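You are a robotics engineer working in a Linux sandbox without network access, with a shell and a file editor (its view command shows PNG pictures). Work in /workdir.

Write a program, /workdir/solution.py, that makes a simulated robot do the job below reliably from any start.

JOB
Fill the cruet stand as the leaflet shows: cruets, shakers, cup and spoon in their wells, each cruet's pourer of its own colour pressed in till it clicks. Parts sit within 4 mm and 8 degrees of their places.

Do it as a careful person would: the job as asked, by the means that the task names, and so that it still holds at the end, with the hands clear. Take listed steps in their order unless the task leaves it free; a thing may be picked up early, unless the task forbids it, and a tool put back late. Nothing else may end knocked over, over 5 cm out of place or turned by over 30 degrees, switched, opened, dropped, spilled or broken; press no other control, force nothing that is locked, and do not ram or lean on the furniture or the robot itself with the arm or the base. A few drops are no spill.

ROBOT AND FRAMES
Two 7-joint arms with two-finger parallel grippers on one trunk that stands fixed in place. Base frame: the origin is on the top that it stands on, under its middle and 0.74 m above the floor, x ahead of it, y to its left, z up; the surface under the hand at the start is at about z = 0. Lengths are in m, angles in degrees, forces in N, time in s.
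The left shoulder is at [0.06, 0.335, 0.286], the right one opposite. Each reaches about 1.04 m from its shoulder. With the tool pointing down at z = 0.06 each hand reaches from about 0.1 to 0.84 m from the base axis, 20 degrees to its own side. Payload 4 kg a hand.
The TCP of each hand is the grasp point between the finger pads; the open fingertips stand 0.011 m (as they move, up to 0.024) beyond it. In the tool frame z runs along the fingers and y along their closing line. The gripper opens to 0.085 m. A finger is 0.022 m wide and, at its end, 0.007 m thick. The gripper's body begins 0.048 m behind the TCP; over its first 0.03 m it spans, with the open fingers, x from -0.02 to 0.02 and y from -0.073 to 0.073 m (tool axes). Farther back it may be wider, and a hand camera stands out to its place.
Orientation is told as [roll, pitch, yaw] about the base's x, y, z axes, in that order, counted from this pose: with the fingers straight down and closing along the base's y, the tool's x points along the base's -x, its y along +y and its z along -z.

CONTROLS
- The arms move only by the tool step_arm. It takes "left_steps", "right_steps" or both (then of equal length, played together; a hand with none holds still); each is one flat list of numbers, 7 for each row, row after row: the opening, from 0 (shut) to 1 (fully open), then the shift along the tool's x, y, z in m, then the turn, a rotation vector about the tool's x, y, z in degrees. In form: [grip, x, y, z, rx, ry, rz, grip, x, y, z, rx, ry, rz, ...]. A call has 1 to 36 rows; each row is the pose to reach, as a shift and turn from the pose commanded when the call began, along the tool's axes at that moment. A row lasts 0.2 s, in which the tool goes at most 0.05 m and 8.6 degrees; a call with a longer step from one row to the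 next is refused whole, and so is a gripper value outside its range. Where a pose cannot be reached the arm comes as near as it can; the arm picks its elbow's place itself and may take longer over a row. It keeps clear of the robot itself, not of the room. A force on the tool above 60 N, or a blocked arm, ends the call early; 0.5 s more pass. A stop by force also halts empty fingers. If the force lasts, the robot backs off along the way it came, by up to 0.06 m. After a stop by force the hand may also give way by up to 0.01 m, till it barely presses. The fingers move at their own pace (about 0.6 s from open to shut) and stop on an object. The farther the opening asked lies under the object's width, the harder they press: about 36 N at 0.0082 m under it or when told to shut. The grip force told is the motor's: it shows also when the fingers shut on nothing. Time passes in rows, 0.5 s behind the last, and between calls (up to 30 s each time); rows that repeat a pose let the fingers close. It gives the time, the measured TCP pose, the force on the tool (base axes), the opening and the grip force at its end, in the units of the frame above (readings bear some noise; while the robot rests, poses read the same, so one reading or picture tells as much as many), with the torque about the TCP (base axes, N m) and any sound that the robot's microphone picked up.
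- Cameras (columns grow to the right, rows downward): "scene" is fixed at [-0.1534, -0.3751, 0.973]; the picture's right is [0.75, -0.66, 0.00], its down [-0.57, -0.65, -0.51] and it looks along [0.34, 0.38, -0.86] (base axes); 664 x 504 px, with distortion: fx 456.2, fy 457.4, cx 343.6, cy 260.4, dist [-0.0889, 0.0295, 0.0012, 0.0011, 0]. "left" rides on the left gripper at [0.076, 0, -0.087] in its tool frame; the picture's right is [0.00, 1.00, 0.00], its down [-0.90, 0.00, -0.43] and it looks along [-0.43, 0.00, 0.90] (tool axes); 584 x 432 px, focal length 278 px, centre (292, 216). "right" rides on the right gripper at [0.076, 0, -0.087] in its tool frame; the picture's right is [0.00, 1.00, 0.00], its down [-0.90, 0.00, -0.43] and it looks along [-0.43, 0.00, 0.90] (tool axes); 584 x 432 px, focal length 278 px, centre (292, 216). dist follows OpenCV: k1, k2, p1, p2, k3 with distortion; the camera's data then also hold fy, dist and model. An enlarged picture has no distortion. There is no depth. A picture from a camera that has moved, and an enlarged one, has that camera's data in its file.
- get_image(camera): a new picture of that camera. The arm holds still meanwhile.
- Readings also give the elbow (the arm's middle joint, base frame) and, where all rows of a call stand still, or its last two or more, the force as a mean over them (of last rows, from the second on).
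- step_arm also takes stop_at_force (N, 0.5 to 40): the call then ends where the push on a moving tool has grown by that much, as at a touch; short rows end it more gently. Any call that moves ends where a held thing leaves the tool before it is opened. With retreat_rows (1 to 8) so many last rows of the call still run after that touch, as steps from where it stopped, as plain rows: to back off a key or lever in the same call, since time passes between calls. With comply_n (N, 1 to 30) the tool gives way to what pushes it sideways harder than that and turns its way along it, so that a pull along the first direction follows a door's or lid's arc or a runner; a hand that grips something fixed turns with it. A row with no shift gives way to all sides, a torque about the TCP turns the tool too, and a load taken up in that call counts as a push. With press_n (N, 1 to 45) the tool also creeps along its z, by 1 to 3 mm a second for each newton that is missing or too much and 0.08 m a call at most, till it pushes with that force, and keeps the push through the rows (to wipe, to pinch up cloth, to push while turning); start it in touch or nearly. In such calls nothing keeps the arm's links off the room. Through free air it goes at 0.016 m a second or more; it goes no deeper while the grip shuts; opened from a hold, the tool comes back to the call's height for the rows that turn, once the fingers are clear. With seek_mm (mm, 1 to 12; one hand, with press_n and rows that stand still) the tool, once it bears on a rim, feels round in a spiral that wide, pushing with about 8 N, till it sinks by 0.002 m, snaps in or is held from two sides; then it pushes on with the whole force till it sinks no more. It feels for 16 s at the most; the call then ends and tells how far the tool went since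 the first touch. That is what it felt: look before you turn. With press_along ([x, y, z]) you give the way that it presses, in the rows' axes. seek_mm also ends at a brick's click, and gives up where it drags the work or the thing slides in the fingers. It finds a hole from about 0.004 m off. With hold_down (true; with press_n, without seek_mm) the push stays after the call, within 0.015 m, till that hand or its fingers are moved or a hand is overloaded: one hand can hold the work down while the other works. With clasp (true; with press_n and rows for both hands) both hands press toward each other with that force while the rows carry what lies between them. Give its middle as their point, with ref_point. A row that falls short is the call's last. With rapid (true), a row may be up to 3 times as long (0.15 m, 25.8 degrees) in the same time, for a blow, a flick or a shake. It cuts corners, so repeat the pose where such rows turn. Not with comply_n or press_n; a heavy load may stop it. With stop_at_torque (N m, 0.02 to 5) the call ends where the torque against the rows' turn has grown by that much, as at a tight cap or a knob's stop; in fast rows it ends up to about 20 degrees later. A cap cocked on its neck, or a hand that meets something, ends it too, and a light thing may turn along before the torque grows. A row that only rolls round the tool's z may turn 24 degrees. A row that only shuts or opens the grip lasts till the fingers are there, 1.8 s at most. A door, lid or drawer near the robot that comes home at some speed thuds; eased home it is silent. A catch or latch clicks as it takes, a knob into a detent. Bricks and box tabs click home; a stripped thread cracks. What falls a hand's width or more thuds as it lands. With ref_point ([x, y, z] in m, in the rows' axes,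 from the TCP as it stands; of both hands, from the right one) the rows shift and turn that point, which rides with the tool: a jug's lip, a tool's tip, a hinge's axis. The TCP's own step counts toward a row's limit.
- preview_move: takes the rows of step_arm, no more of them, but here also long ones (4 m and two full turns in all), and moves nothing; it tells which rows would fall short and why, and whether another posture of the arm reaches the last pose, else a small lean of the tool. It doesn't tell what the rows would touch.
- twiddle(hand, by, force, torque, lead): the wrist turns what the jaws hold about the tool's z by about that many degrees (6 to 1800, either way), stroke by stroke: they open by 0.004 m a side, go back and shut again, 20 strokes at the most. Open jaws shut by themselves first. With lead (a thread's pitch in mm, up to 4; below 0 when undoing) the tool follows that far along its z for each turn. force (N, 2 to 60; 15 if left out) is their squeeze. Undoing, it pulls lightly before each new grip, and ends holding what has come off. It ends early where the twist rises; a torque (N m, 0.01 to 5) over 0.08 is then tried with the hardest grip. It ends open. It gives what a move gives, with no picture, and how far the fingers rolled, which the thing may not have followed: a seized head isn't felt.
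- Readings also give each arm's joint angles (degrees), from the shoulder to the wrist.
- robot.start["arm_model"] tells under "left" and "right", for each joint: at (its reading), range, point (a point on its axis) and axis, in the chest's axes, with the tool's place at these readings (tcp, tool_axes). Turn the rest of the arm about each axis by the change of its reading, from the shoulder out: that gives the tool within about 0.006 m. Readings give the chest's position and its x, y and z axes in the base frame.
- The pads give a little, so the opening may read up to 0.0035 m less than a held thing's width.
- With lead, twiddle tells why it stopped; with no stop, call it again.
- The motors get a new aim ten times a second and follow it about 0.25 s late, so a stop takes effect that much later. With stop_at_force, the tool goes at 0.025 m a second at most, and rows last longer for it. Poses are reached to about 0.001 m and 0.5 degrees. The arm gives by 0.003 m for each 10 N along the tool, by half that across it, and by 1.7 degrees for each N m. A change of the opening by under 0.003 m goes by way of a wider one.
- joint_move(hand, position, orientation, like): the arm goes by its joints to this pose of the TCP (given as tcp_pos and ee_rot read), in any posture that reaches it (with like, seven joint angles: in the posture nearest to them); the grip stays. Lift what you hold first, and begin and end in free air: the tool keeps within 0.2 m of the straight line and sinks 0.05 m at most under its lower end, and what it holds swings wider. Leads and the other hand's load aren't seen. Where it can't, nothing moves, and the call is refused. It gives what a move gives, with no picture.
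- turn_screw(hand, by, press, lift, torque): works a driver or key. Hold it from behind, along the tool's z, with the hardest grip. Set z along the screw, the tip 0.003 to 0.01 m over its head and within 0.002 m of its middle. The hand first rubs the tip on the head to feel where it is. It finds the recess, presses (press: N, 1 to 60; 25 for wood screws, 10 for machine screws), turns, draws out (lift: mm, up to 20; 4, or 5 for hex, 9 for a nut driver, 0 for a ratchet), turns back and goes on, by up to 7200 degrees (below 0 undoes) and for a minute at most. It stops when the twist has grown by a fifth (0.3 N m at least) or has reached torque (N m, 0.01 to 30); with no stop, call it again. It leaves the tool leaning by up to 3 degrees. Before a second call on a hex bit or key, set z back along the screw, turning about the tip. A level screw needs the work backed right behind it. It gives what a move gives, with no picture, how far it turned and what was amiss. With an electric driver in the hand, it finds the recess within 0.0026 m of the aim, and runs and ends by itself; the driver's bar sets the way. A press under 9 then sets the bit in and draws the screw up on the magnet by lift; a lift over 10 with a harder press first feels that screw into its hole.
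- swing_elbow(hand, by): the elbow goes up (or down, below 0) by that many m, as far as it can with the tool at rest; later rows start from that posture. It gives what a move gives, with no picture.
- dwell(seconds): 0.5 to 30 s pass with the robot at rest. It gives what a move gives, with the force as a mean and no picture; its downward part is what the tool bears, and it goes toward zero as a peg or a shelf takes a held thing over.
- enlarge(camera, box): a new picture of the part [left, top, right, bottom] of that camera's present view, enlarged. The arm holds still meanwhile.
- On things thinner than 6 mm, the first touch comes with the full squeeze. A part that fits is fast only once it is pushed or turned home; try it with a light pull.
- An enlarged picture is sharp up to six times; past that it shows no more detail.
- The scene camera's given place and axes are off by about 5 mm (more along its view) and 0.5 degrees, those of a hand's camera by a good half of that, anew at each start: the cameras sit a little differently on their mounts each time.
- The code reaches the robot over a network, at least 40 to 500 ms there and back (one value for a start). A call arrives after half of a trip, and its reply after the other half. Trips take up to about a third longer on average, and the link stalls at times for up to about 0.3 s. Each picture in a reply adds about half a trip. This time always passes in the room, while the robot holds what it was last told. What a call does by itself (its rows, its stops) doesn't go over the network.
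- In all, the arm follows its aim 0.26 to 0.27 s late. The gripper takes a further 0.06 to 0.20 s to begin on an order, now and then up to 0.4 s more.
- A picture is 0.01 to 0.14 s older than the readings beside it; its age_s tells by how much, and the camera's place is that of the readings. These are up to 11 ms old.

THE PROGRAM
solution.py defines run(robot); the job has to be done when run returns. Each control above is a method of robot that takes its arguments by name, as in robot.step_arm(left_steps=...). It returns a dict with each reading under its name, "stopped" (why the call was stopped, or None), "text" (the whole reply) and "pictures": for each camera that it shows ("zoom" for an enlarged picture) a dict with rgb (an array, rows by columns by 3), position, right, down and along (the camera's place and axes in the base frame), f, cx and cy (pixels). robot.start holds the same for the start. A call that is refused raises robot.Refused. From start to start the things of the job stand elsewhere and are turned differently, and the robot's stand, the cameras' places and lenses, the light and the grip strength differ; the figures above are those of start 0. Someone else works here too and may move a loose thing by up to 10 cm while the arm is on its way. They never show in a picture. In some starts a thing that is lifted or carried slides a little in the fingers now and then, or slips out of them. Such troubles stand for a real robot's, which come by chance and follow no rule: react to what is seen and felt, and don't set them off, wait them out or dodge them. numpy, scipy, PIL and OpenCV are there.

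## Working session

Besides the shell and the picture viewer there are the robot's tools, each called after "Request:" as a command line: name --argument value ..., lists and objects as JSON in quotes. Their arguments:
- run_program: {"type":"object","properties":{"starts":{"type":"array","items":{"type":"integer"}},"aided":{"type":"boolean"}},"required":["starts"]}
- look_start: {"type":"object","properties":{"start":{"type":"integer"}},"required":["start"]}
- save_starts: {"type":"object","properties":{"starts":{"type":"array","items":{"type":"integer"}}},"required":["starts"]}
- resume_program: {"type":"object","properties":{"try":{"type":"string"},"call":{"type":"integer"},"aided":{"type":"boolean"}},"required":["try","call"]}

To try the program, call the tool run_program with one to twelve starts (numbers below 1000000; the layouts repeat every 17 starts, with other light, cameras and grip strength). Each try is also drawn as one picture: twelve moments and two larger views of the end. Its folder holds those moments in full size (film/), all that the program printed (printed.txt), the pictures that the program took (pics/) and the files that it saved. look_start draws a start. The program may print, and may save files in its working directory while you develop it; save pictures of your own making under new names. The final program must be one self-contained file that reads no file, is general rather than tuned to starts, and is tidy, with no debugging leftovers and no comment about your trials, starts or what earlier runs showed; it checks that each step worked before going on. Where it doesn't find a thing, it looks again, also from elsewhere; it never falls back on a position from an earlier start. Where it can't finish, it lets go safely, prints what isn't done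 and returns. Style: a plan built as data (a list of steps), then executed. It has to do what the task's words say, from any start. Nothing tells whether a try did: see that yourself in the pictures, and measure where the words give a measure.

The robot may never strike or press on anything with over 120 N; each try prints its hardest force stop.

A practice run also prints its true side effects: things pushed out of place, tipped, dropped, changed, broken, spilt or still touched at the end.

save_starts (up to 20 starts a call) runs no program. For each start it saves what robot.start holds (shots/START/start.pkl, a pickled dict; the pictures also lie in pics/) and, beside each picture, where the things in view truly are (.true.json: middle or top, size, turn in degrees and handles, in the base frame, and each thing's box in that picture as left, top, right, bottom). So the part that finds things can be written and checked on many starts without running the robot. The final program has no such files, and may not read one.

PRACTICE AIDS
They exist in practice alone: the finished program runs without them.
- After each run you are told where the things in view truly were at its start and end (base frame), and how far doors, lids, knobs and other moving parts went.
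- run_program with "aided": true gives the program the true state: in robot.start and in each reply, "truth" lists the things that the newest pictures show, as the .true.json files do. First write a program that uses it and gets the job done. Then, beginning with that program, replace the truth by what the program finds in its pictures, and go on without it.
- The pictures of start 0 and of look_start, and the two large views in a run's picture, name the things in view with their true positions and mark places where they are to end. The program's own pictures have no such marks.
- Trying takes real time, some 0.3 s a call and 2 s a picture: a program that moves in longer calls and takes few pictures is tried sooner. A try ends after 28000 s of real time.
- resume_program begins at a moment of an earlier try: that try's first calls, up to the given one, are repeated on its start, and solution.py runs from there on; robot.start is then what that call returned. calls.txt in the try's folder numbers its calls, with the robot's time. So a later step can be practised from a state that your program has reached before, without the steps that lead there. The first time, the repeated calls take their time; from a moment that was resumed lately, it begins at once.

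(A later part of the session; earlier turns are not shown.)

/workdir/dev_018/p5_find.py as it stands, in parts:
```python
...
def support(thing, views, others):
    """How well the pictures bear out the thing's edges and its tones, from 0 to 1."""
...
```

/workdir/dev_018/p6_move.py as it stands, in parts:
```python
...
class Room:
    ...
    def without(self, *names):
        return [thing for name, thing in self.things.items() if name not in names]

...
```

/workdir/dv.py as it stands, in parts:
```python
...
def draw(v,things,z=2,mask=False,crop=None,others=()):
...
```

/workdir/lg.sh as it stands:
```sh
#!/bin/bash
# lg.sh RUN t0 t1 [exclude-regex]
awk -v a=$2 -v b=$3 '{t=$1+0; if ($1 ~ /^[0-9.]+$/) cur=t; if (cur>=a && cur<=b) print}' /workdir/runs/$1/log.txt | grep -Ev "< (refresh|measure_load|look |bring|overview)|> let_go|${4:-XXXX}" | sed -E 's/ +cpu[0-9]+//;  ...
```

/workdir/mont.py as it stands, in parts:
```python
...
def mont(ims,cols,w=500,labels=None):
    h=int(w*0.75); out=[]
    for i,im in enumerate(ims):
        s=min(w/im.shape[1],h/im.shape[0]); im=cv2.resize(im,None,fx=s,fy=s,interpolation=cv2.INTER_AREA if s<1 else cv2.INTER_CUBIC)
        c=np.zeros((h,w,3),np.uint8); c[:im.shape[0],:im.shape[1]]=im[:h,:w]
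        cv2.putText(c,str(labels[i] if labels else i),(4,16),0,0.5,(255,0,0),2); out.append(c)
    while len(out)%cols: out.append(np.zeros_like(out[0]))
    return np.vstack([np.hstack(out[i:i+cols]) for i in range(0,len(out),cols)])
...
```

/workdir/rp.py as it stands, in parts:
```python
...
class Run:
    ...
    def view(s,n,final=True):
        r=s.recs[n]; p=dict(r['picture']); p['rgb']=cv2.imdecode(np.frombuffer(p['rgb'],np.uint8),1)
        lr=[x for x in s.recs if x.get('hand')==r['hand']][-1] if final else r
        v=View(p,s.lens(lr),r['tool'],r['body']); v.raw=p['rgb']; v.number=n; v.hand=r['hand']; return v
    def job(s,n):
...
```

```bash
cd /workdir && cat > tmp/a.py <<'E'
import sys; sys.path.insert(0,'/workdir')
from rp import *
ims=[];N=[]
for r,n in [(2,136),(3,76),(9,89),(6,176),(13,159),(3,182),(0,139),(6,198)]:
    R=Run('018_start%d'%r)
    for k in (n-2,n-1):
        j=R.job(n-1); a=[a for a in j.arms if a.load is not None][0]; v=R.view(k)
        ims.append(draw(v,[a.held],1,True,others=j.room.without())); N.append('%d v%d %.2f'%(r,k,support(a.held,[v],j.room.without())))
cv2.imwrite('tmp/m.png',mont(ims,4,440,N))
E
python tmp/a.py
```

```text
(no output)
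```

View /workdir/tmp/m.png

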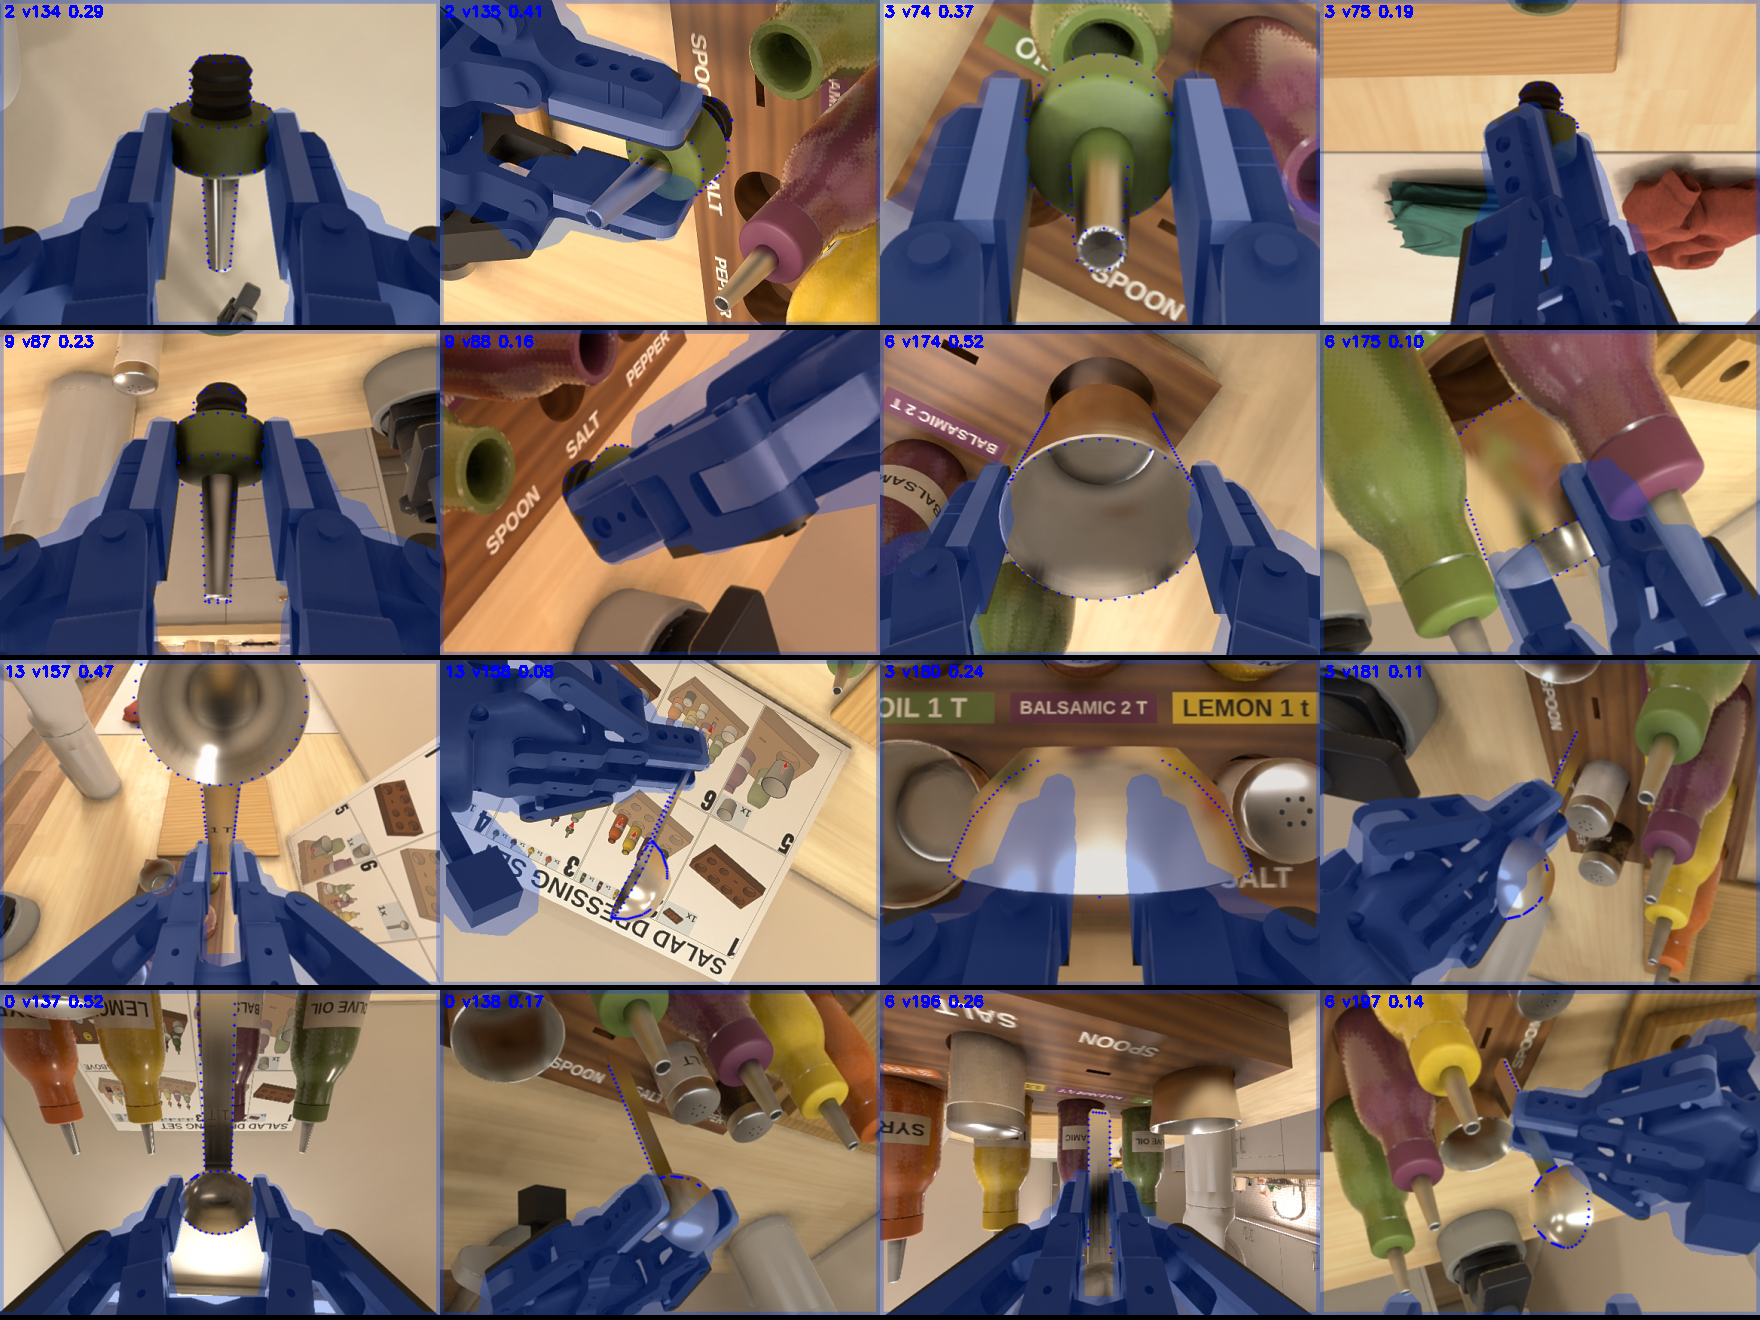

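```bash
cd /workdir && W=150 ./lg.sh 018_start3 1590 1915 'support|polish|labelled|check_stand|free_hands|look|> lower|close_on|> grip' | sed -E 's/ F \[[^]]*\] w[0-9.]+//' | awk '{k=$2" "$4; if (k=="call {f15}") next; print}' | cut -c1-150 | head -70; for s in 1 2 4 7 9; do echo == $s; grep -A14 '> lower.*' runs/018_start$s/log.txt | tail -16 | grep -E 'call|sitting spoon' | sed -E 's/ +/ /g; s/step_arm//' | cut -c1-130 | tail -4; done
```

```text
1593.2 call 965 {f2.5} [185.7 33.1 117.8] STOP touch
1600.0 call 970 {f2.5} [179.6 32.4 117.6] STOP touch
1606.8 call 975 {f2.5} [182.3 31.5 117.7] STOP touch
1613.6 call 980 {f2.5} [182.2 34.4 117.8] STOP touch
1620.4 call 985 {f2.5} [184.7 31.9 117.7] STOP touch
1627.1 call 990 {f2.5} [184.1 33.4 117.6] STOP touch
1633.6 call 995 {f2.5} [181. 31. 117.8] STOP touch
1640.5 call 1000 {f2.5} [181.3 34.2 117.8] STOP touch
1641.7 < lower = False
1643.8 < choose_place right = [Place(c0.7 [199. 34. 14.] yaw-86),[stand]]
1660.9 load v197 best 0.21 moved [-0.1 -0. 0.1] 0.4deg w14.0 spoon@[205. 34. 130.] err[6.4 0.1 0.5] tilt 91/4 yaw -86/-86.0 
1670.7 call 1020 {f2.5} [182.3 32.8 117.8] STOP touch
1677.0 call 1025 {f2.5} [183. 33.1 117.7] STOP touch
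1681.1 call 1028 {f2.5} [179.5 32.8 117.8] STOP touch
1688.0 call 1033 {f2.5} [185.5 35.2 117.8] STOP touch
1694.7 call 1038 {f2.5} [179.7 32.5 117.6] STOP touch
1701.6 call 1043 {f2.5} [182.9 31.1 117.8] STOP touch
1708.5 call 1048 {f2.5} [182.7 33.7 117.8] STOP touch
1715.4 call 1053 {f2.5} [184. 32.5 117.8] STOP touch
1722.2 call 1058 {f2.5} [182.9 35.4 117.7] STOP touch
1728.6 call 1063 {f2.5} [180.6 31. 117.9] STOP touch
1735.4 call 1068 {f2.5} [180.6 34.5 117.8] STOP touch
1736.6 < lower = False
1738.7 PRINT the spoon could not be put down
1738.7 > put right None
1738.7 < choose_place right = [Place(c7.2 [287. 317. 17.] yaw-150),[]]
1764.3 load v200 best 0.49 moved [-1.5 2.7 8.6] 1.7deg w14.0 spoon@[318. 262. 78.] err[-0.9 1.4 1.8] tilt 6/87 yaw -150/-150.0 
1764.3 > put right None
1764.3 > put right None
1769.2 call 1086 {f4} [325.4 251.3 37.6] STOP touch
1777.2 > bring spoon False
1793.9 < way spoon@[318. 261. 16.] err[-0.9 -0.7 -0.2] tilt 8/82 yaw -150/-150.0 = Pick(right c9.9 slant30 w14 z81 restNone)
1810.9 PRINT the spoon may have been moved
1813.8 > bring spoon False
1830.0 < way spoon@[319. 262. 16.] err[-0.4 -0.5 -0.1] tilt 8/82 yaw -150/-150.0 = Pick(right c9.9 slant30 w14 z81 restNone)
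1851.8 call 1138 {f5} [326.3 248.1 38.4] 
1855.9 call 1139 {f2.5} [324.2 253.4 35.8] STOP touch
1861.6 > put right None
1861.6 < choose_place right = [Place(c2.8 [199. 34. 14.] yaw-86),[stand]]
1880.2 load v213 best 0.24 moved [2.5 0.2 -1.2] 0.5deg w13.9 spoon@[208. 34. 128.] err[2.8 0.4 -0.3] tilt 90/0 yaw -86/-85.0 
1890.2 call 1160 {f2.5} [185.3 32. 117.6] STOP touch
1899.9 call 1165 {f2.5} [187.2 34. 109.4] 
1903.6 call 1166 {f3} [187.4 33.6 93.8] STOP touch
1905.0 call 1167 {f1.5} [187.2 34.1 93.8] STOP touch
1905.0 < lower = True
1910.1 < put = True
1910.1 < sitting spoon = None
1910.1 PRINT the spoon does not show in its seat
1913.5 > bring spoon False
== 1
1818.4 call 996  {'stop_at_force': 2.5} [ 253.1 -132.2 153.2] F [-0.8, -0.1, 0.8] w44.7 
1822.2 call 997  {'stop_at_force': 3} [ 252.8 -131.9 140.8] F [-0.9, 0.2, -0.2] w44.7 STOP touch
1824.4 call 998  {'stop_at_force': 1.5} [ 252.8 -130.6 140.8] F [0.1, -0.3, 0.1] w44.7 STOP touch
1830.3 < sitting spoon = spoon@[ 251. -118. 80.] err[-0.5 -1.2 0.1] tilt 87/5 yaw 8/2.0 cpu0
== 2
1602.5 call 943  {'stop_at_force': 2.5} [364.9 171.3 151.3] F [-1.1, -0.1, -0.9] w44.8 
1606.4 call 944  {'stop_at_force': 3} [364.5 170.9 135.8] F [0.0, -0.5, -0.2] w44.8 STOP touch
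1609.1 call 945  {'stop_at_force': 1.5} [365. 169.2 135.8] F [-1.1, 0.8, 0.5] w44.8 
1614.0 < sitting spoon = spoon@[367. 145. 79.] err[ 0. 1.4 -0.7] tilt 86/5 yaw -174/-179.0 cpu0
== 4
1769.6 call 1038  {'stop_at_force': 15} [270.2 84.5 125.9] F [-0.1, 1.2, -0.1] w14.0 
1778.0 call 1042  {'stop_at_force': 2.5} [273.1 83.7 114.6] F [-0.6, 0.1, 0.1] w14.0 
1781.9 call 1043  {'stop_at_force': 3} [272.8 84.5 98.9] F [-0.8, 0.5, 1.3] w14.0 STOP touch
1784.2 call 1044  {'stop_at_force': 1.5} [273.5 83.4 99.6] F [-1.2, 1.1, 0.7] w14.0 STOP touch
== 7
1424.0 call 791  {'stop_at_force': 2.5} [265.6 -24.2 113.3] F [0.2, 0.8, -0.5] w14.0 
1428.0 call 792  {'stop_at_force': 3} [266.2 -24.6 97.8] F [-0.3, 0.3, -0.2] w14.0 STOP touch
1430.4 call 793  {'stop_at_force': 1.5} [267.1 -23.2 97.9] F [-0.7, 0.9, 0.4] w14.0 STOP touch
1435.4 < sitting spoon = spoon@[287. -23. 80.] err[ 0.3 -0.4 -1.2] tilt 87/1 yaw -86/-90.0 cpu0
== 9
1312.8 call 847  {'stop_at_force': 2.5} [200.9 48.1 152. ] F [0.7, 0.0, 0.3] w44.5 
1316.6 call 848  {'stop_at_force': 3} [201. 48.1 136.1] F [-0.3, 0.4, -0.1] w44.5 STOP touch
1319.2 call 849  {'stop_at_force': 1.5} [201.9 48.3 136.5] F [0.7, 1.0, 0.3] w44.5 
1323.6 < sitting spoon = spoon@[216. 48. 78.] err[-1.2 -1.4 -1.6] tilt 87/5 yaw -94/-91.0 cpu0
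```

```bash
cd /workdir && grep -H "< read_labels" runs/018_*/log.txt | sed -E 's/runs.018_start//; s/.log.txt//; s/ +/ /g; s/< read_labels = None//; s/cpu.*//' ; grep -H "< find_label" runs/018_*/log.txt | sed -E 's/runs.018_start//; s/.log.txt//; s/ +/ /g; s/< find_label.* = //; s/@.*tilt//; s/cpu.*//' | awk '{split($NF,a,"/"); d=a[1]-a[2]; while(d>180)d-=360; while(d<-180)d+=360; if (d>3||d<-3) print $0,d}'; W=200 ./lg.sh 018_start12 100 330 'support|polish|labelled|call|close_on' | grep -v "^ " | head -5;  grep -n "cruet stand\|stand@" runs/018_start12/log.txt | sed -E 's/ +/ /g' | cut -c1-150 | awk 'NR%4==0' | head -20
```

```text
0: 504.2  oil -0.1/0 bal -2.9/-2 lem -0.5/0 syr 1.1/2 
1: 600.7  oil -2.0/-2 bal -72.9/-73 lem 29.1/29 syr -33.8/0 
1: 835.3  oil -1.0/-2 bal 0.8/0 lem -0.2/-1 syr 32.6/33 
1: 915.1  oil -2.0/-2 bal 0.8/0 lem -0.2/-1 syr -39.0/0 
1: 994.5  oil -2.0/-2 bal 0.8/0 lem -0.1/-1 syr 38.6/39 
12: 991.6  oil -3.3/-3 bal -0.1/-1 syr 4.0/4 
13: 653.7  oil -0.8/-1 bal 0.1/0 lem -1.0/-1 syr 0.3/1 
2: 534.9  oil 3.9/2 bal -1.0/-1 lem 5.2/5 syr -6.2/-6 
2: 697.3  oil 2.9/2 bal -2.0/-1 lem 3.0/3 syr 0.1/1 
3: 567.4  oil -0.3/0 bal 1.8/2 lem 0.0/1 syr -2.9/-1 
4: 613.3  oil 1.1/0 bal 105.1/106 lem -1.0/0 syr -1.9/0 
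4: 715.0  oil 1.1/0 bal 0.6/2 lem 1.0/0 syr -0.9/0 
6: 559.2  oil 16.0/14 bal -101.8/-102 lem -1.0/0 syr 0.4/2 
6: 688.5  oil -1.0/-2 bal 0.8/0 lem -0.0/0 syr 2.4/2 
7: 596.9  oil -2.1/-2 bal 0.0/-1 lem 1.8/2 syr 1.1/1 
9: 472.0  oil 6.2/6 bal 2.2/3 lem 0.2/-1 syr 3.8/5 
9: 535.9  oil -0.9/0 bal 2.2/3 lem -0.8/-1 syr 3.8/5 
4: 244.8 balsamic cruet 90/90 yaw -93/-84.0  -9
75: 234.5 support stand@[316. -42. 19.] err[-0.3 0.2 0. ] tilt 0/0 yaw -90/-90.0 [v26] 0.54
382:1044.4 support stand@[317. -42. 19.] err[ 0.7 0.3 -0. ] tilt 0/0 yaw -90/-90.0 [v141] 0.43
487:1336.4 support stand@[316. -42. 19.] err[-0.1 0.1 -0. ] tilt 0/0 yaw -90/-90.0 [v181] 0.47
558:1573.0 support stand@[320. -40. 19.] err[-8.3 70.1 -0. ] tilt 0/0 yaw -90/-97.0 [v205,v206] 0.07
```

```bash
cd /workdir && wc -l dev/*.py && cat build.sh && ls runs | tail -5
```

```text
    52 dev/base0.py
   131 dev/collect1.py
    51 dev/kin0.py
   100 dev/p1_base.py
   189 dev/p2_shapes.py
   145 dev/p3_arm.py
   218 dev/p4_vision.py
   321 dev/p5_find.py
   323 dev/p6_move.py
   257 dev/p7_plan.py
   533 dev/p8_job.py
    62 dev/phys1_body.py
   106 dev/scratch_head.py
   210 dev/x_debug.py
    42 dev/x_margin.py
  2740 total
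#!/bin/bash
# build.sh [extra files]: concatenates the pieces into solution.py
cd /workdir; cat dev/p[0-9]_*.py "$@" > solution.py; python -c "import ast;ast.parse(open('solution.py').read())" && wc -l solution.py
018_start3
018_start4
018_start6
018_start7
018_start9
```

```bash
cd /workdir && cat dev/p1_base.py dev/p2_shapes.py
```

```text
"""Fill the cruet stand as its leaflet shows."""
import collections
import contextlib
import copy
import itertools

import cv2
import numpy as np
from scipy import ndimage
from scipy.spatial import ConvexHull
from scipy.spatial.transform import Rotation

MM = 0.001
EX, EY, EZ = np.eye(3)
SKEW = np.cross(np.eye(3)[:, None], np.eye(3)).transpose(0, 2, 1)


# ---------------------------------------------------------------- poses

def norm(v):
    return np.sqrt(np.einsum("...i,...i", v, v))


def unit(v):
    v = np.asarray(v, float)
    return v / (norm(v)[..., None] + 1e-12)


def turn(axis, degrees):
    """Rotation matrices about one axis, for one angle or an array of them."""
    k = SKEW @ unit(axis)
    a = np.radians(degrees)[..., None, None]
    return np.eye(3) + np.sin(a) * k + (1 - np.cos(a)) * (k @ k)


def from_vector(v):
    return Rotation.from_rotvec(v).as_matrix()


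def to_vector(rotation):
    return Rotation.from_matrix(rotation).as_rotvec()


def angle(a, b):
    return np.degrees(np.arccos(np.clip(np.sum(unit(a) * unit(b), -1), -1, 1)))


def wrap(degrees):
    return (degrees + 180) % 360 - 180


def frame(position=(0, 0, 0), rotation=np.eye(3)):
    """4 x 4 poses; both arguments may be arrays of many."""
    position, rotation = np.asarray(position, float), np.asarray(rotation, float)
    pose = np.zeros(np.broadcast_shapes(position.shape[:-1], rotation.shape[:-2]) + (4, 4))
    pose[..., :3, :3], pose[..., :3, 3], pose[..., 3, 3] = rotation, position, 1
    return pose


def flat(x, y, yaw=0.0, z=0.0):
    return frame(np.stack(np.broadcast_arrays(x, y, z), -1), turn(EZ, yaw))


def heading(pose):
    return np.degrees(np.arctan2(pose[..., 1, 0], pose[..., 0, 0]))


def inverse(pose):
    back = np.swapaxes(pose[..., :3, :3], -1, -2)
    return frame(-(back @ pose[..., :3, 3:])[..., 0], back)


def carry(pose, points):
    """Points (n x 3) of a frame, in the frame that holds it; for one pose or many."""
    return points @ np.swapaxes(pose[..., :3, :3], -1, -2) + pose[..., None, :3, 3]


def local(pose, points):
    return (points - pose[:3, 3]) @ pose[:3, :3]


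def shifted(pose, shift):
    return frame(pose[..., :3, 3] + shift, pose[..., :3, :3])


def between(a, b, share):
    """Poses on the straight way from a to b."""
    share = np.asarray(share, float)[:, None]
    spin = to_vector(b[:3, :3] @ a[:3, :3].T)
    return frame(a[:3, 3] + share * (b[:3, 3] - a[:3, 3]), from_vector(share * spin) @ a[:3, :3])


def apart(a, b):
    """Distance and angle between two poses."""
    return norm(a[:3, 3] - b[:3, 3]), np.degrees(norm(to_vector(a[:3, :3].T @ b[:3, :3])))


def grid(*axes):
    return np.stack(np.meshgrid(*axes, indexing="ij"), -1).reshape(-1, len(axes))



# ---------------------------------------------------------------- shapes (given in mm)
# An outline is an array (n, 3, 3): for each point its place, its tangent and its outward side.
# A patch is an array (n, 2, 3): points of a surface and their normals.

def ring(count):
    return turn(EZ, np.arange(count) * 360 / count) @ EX


def circle(x, y, z, radius, side=1):
    out = ring(int(np.clip(1.6 * radius, 8, 40)))
    return np.stack([(out * radius + [x, y, z]) * MM, np.cross(EZ, out), side * out], 1)


def line(a, b, out, spacing=8):
    a, b = np.array(a, float), np.array(b, float)
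    count = max(2, round(norm(b - a) / spacing))
    places = a + (b - a) * ((np.arange(count) + 0.5) / count)[:, None]
    return np.stack(np.broadcast_arrays(places * MM, unit(b - a), np.array(out, float)), 1)


def rectangle(x0, x1, y0, y1, z, spacing=8):
    return np.vstack([line((x0, y0, z), (x1, y0, z), -EY, spacing), line((x0, y1, z), (x1, y1, z), EY, spacing),
                      line((x0, y0, z), (x0, y1, z), -EX, spacing), line((x1, y0, z), (x1, y1, z), EX, spacing)])


def patch(places, normals):
    return np.stack(np.broadcast_arrays(np.asarray(places) * MM, np.asarray(normals, float)), 1)


def disc(z, radius):
    return patch(np.vstack([ring(3) * radius * 0.3, ring(9) * radius * 0.8]) + EZ * z, EZ)


def moved(pose, marks):
    """An outline or a patch of a frame, in the frame that holds it."""
    marks = marks @ pose[:3, :3].T
    marks[:, 0] += pose[:3, 3]
    return marks


def beyond(*gaps):
    """Signed distance to a box or cylinder, from the gaps along its own axes."""
    outside = np.sqrt(sum(np.maximum(g, 0) ** 2 for g in gaps))
    return outside + np.minimum(np.maximum.reduce(gaps), 0)


class Shape:
    """A solid, known by its signed distance, points on its skin, and its edges."""

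    def __init__(self, skin, edges):
        self.skin, self.edges = skin, edges
        self.centre = (skin.min(0) + skin.max(0)) / 2
        self.reach = norm(skin - self.centre).max()

    def contains(self, p):
        return self.distance(p) < -0.3 * MM

    def outline(self, eye):
        return self.edges


class Blocks(Shape):
    """Boxes (x0, x1, y0, y1, z0, z1) with upright holes (x, y, radius, floor) in the last one's top."""

    def __init__(self, boxes, holes=(), edges=()):
        top = boxes[-1][5]
        spans = np.reshape(boxes, (-1, 3, 2)) * MM
        self.middles, self.halves = spans.mean(2), (spans[..., 1] - spans[..., 0]) / 2
        self.holes = np.reshape(holes, (-1, 4)) * MM
        super().__init__(np.vstack([grid(*span) for span in spans]), np.vstack(
            [rectangle(*box[:4], box[5]) for box in boxes] + [circle(x, y, top, r, -1) for x, y, r, _ in holes]
            + list(edges)))

    def distance(self, p):
        gap = np.minimum.reduce([beyond(*np.moveaxis(np.abs(p - m) - h, -1, 0))
                                 for m, h in zip(self.middles, self.halves)])
        inside = gap < 0
        if inside.any() and len(self.holes):
            p = p[inside][:, None]
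            room = np.minimum(self.holes[:, 2] - norm(p[..., :2] - self.holes[:, :2]), p[..., 2] - self.holes[:, 3])
            gap[inside] = np.maximum(gap[inside], room.max(1))
        return gap


class Easel(Shape):
    """A sheet that leans back on a prop; its face is towards -y."""

    def __init__(self, half_width, half_depth, ridge, height):
        feet = [(x, y, 0) for x in (-half_width, half_width) for y in (-half_depth, half_depth)]
        tops = [(x, ridge, height) for x in (-half_width, half_width)]
        super().__init__(np.array(feet + tops) * MM, np.vstack(
            [line(feet[0], feet[2], -EY), line(feet[0], tops[0], -EX), line(feet[2], tops[1], EX)]))
        self.planes = ConvexHull(self.skin).equations
        self.face = patch([np.add((x, -half_depth, 0), np.array([0, ridge + half_depth, height]) * up)
                           for x in np.linspace(15 - half_width, half_width - 15, 14) for up in (0.03, 0.2, 0.4)],
                          unit([0, -height, ridge + half_depth]))

    def distance(self, p):
        return (p @ self.planes[:, :3].T + self.planes[:, 3]).max(-1)


class Round(Shape):
    """A turned shape: a profile of (height, radius) and its sharp rims (height, radius, side)."""

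    def __init__(self, profile, rims):
        self.z, self.r = np.transpose(profile) * MM
        self.height = self.z[-1] - self.z[0]
        self.levels = np.arange(self.z[0] + MM, self.z[-1], self.height / 26)
        heights = np.union1d(self.z, self.levels[2::5])
        skin = ring(12) * self.radius(heights)[:, None, None] + EZ * heights[:, None, None]
        super().__init__(skin.reshape(-1, 3), np.vstack([circle(0, 0, *rim) for rim in rims]))

    def radius(self, z):
        return np.interp(z, self.z, self.r, left=0, right=0)

    def slope(self, z):
        return (np.interp(z + 0.3 * MM, self.z, self.r) - np.interp(z - 0.3 * MM, self.z, self.r)) / (0.6 * MM)

    def band(self, *heights):
        """The patch all round at these heights."""
        return np.vstack([patch(ring(8) * self.radius(z * MM) / MM + EZ * z, unit(ring(8) - EZ * self.slope(z * MM)))
                          for z in heights])

    def distance(self, p):
        rho, z = np.hypot(p[..., 0], p[..., 1]), p[..., 2]
        return np.minimum.reduce([
            beyond(rho - np.interp(z, [z0, z1], [r0, r1]), np.maximum(z0 - z, z - z1))
            for z0, z1, r0, r1 in zip(self.z, self.z[1:], self.r, self.r[1:]) if z1 - z0 > MM])

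    def contains(self, p):
        return np.hypot(p[..., 0], p[..., 1]) < self.radius(p[..., 2]) - 0.15 * MM

    def outline(self, eye):
        z = self.levels[::int(np.clip(0.9 / (norm(unit(eye)[:2]) + 1e-6), 1, 6))]
        r, slope = self.radius(z), self.slope(z)
        cosine = (r + slope * (eye[2] - z)) / (norm(eye[:2]) + 1e-9)
        z, r, slope, cosine = (np.tile(v[np.abs(cosine) < 0.97], 2) for v in (z, r, slope, cosine))
        a = np.arctan2(eye[1], eye[0]) + np.arccos(cosine) * np.repeat([1, -1], len(z) // 2)
        out = np.stack([np.cos(a), np.sin(a), 0 * a], 1)
        places = out * r[:, None] + EZ * z[:, None]
        normals = unit(out - EZ * slope[:, None])
        return np.vstack([np.stack([places, unit(np.cross(normals, eye - places)), normals], 1), self.edges])


class Spoon(Shape):
    """The handle runs along z from its tip; the bowl opens towards -y."""

    def __init__(self):
        self.bowl = Round([(-16.5, 8), (-13, 14), (-7, 19.5), (0, 22.5)], [(0, 22.5, 1)])
        self.seat = frame(np.array([0, -1.5, 110.5]) * MM, turn(EX, 90))
        self.handle = Blocks([(-7, 7, -1, 1, 0, 88)])
        spine = [(0, 0, z) for z in range(6, 88, 8)]
        self.face = np.vstack([patch(spine, -EY), patch(spine[::2], EY), moved(self.seat, disc(0, 21)),
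                               moved(self.seat, self.bowl.band(-15))])
        super().__init__(
            np.vstack([grid([-7, 7], [-1, 1], np.linspace(0, 88, 9)) * MM, carry(self.seat, self.bowl.skin[::2])]),
            np.vstack([line((-7, -1, 3), (-7, -1, 87), -EX, 3.5), line((7, -1, 3), (7, -1, 87), EX, 3.5),
                       line((-5, -1, 0), (5, -1, 0), -EZ, 2)]))

    def distance(self, p):
        return np.minimum(self.handle.distance(p), self.bowl.distance(local(self.seat, p)))

    def contains(self, p):
        return (self.handle.distance(p) < -0.8 * MM) | self.bowl.contains(local(self.seat, p))

    def outline(self, eye):
        return np.vstack([self.edges, moved(self.seat, self.bowl.outline(local(self.seat, eye)))])


STAND_TOP, WELL_FLOOR = 38, 14
WELLS = {"oil cruet": (-100.5, 42, 23), "balsamic cruet": (-33.5, 42, 23), "lemon cruet": (33.5, 42, 23),
         "syrup cruet": (100.5, 42, 23), "salt shaker": (36, -30, 18.5), "pepper shaker": (100, -30, 18.5),
         "cup": (-94, -36, 26.6)}
SLOT = (-26, -30)
STAND = Blocks([(-135, 135, -75, 75, 0, STAND_TOP)], [(*well, WELL_FLOOR) for well in WELLS.values()],
               [rectangle(SLOT[0] - 8, SLOT[0] + 8, SLOT[1] - 2, SLOT[1] + 2, STAND_TOP, 4)])
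BOARD = Blocks([(-125, 125, -125, 125, 0, 12)])
DRYING_BOARD = Blocks([(-125, 125, -125, 125, 0, 12), (45, 105, 10, 50, 12, 36), (-112, 112, -100, -58, 12, 36)],
                      [(x, -79, 8.7, 12) for x in (-81.5, -27.2, 27.2, 81.5)])
LEAFLET = Easel(210, 96.5, 35, 265)
CRUET = Round([(0, 19), (3, 22), (79, 22), (88, 20.3), (98, 15.7), (104, 13.1), (118, 13.1)],
              [(118, 13.0, 1), (118, 8.6, -1), (0, 19, 1), (3, 22, 1)])
POURER = Round([(0, 5.3), (3, 7.7), (13.99, 7.7), (14, 13.5), (26, 13.1), (28, 11), (30, 4.8), (58, 3)],
               [(14, 13.5, 1), (26, 13.1, 1), (58, 3, 1), (0, 5.3, 1)])
SHAKER = Round([(0, 15.3), (2, 17.4), (65, 17.5), (67.5, 14), (69, 7)], [(2, 17.4, 1), (55, 17.5, 1), (65, 17.5, 1)])
CUP = Round([(0, 21.3), (2, 23.4), (56, 28.8)], [(56, 28.6, 1), (1, 22.6, 1)])
SPOON = Spoon()
```

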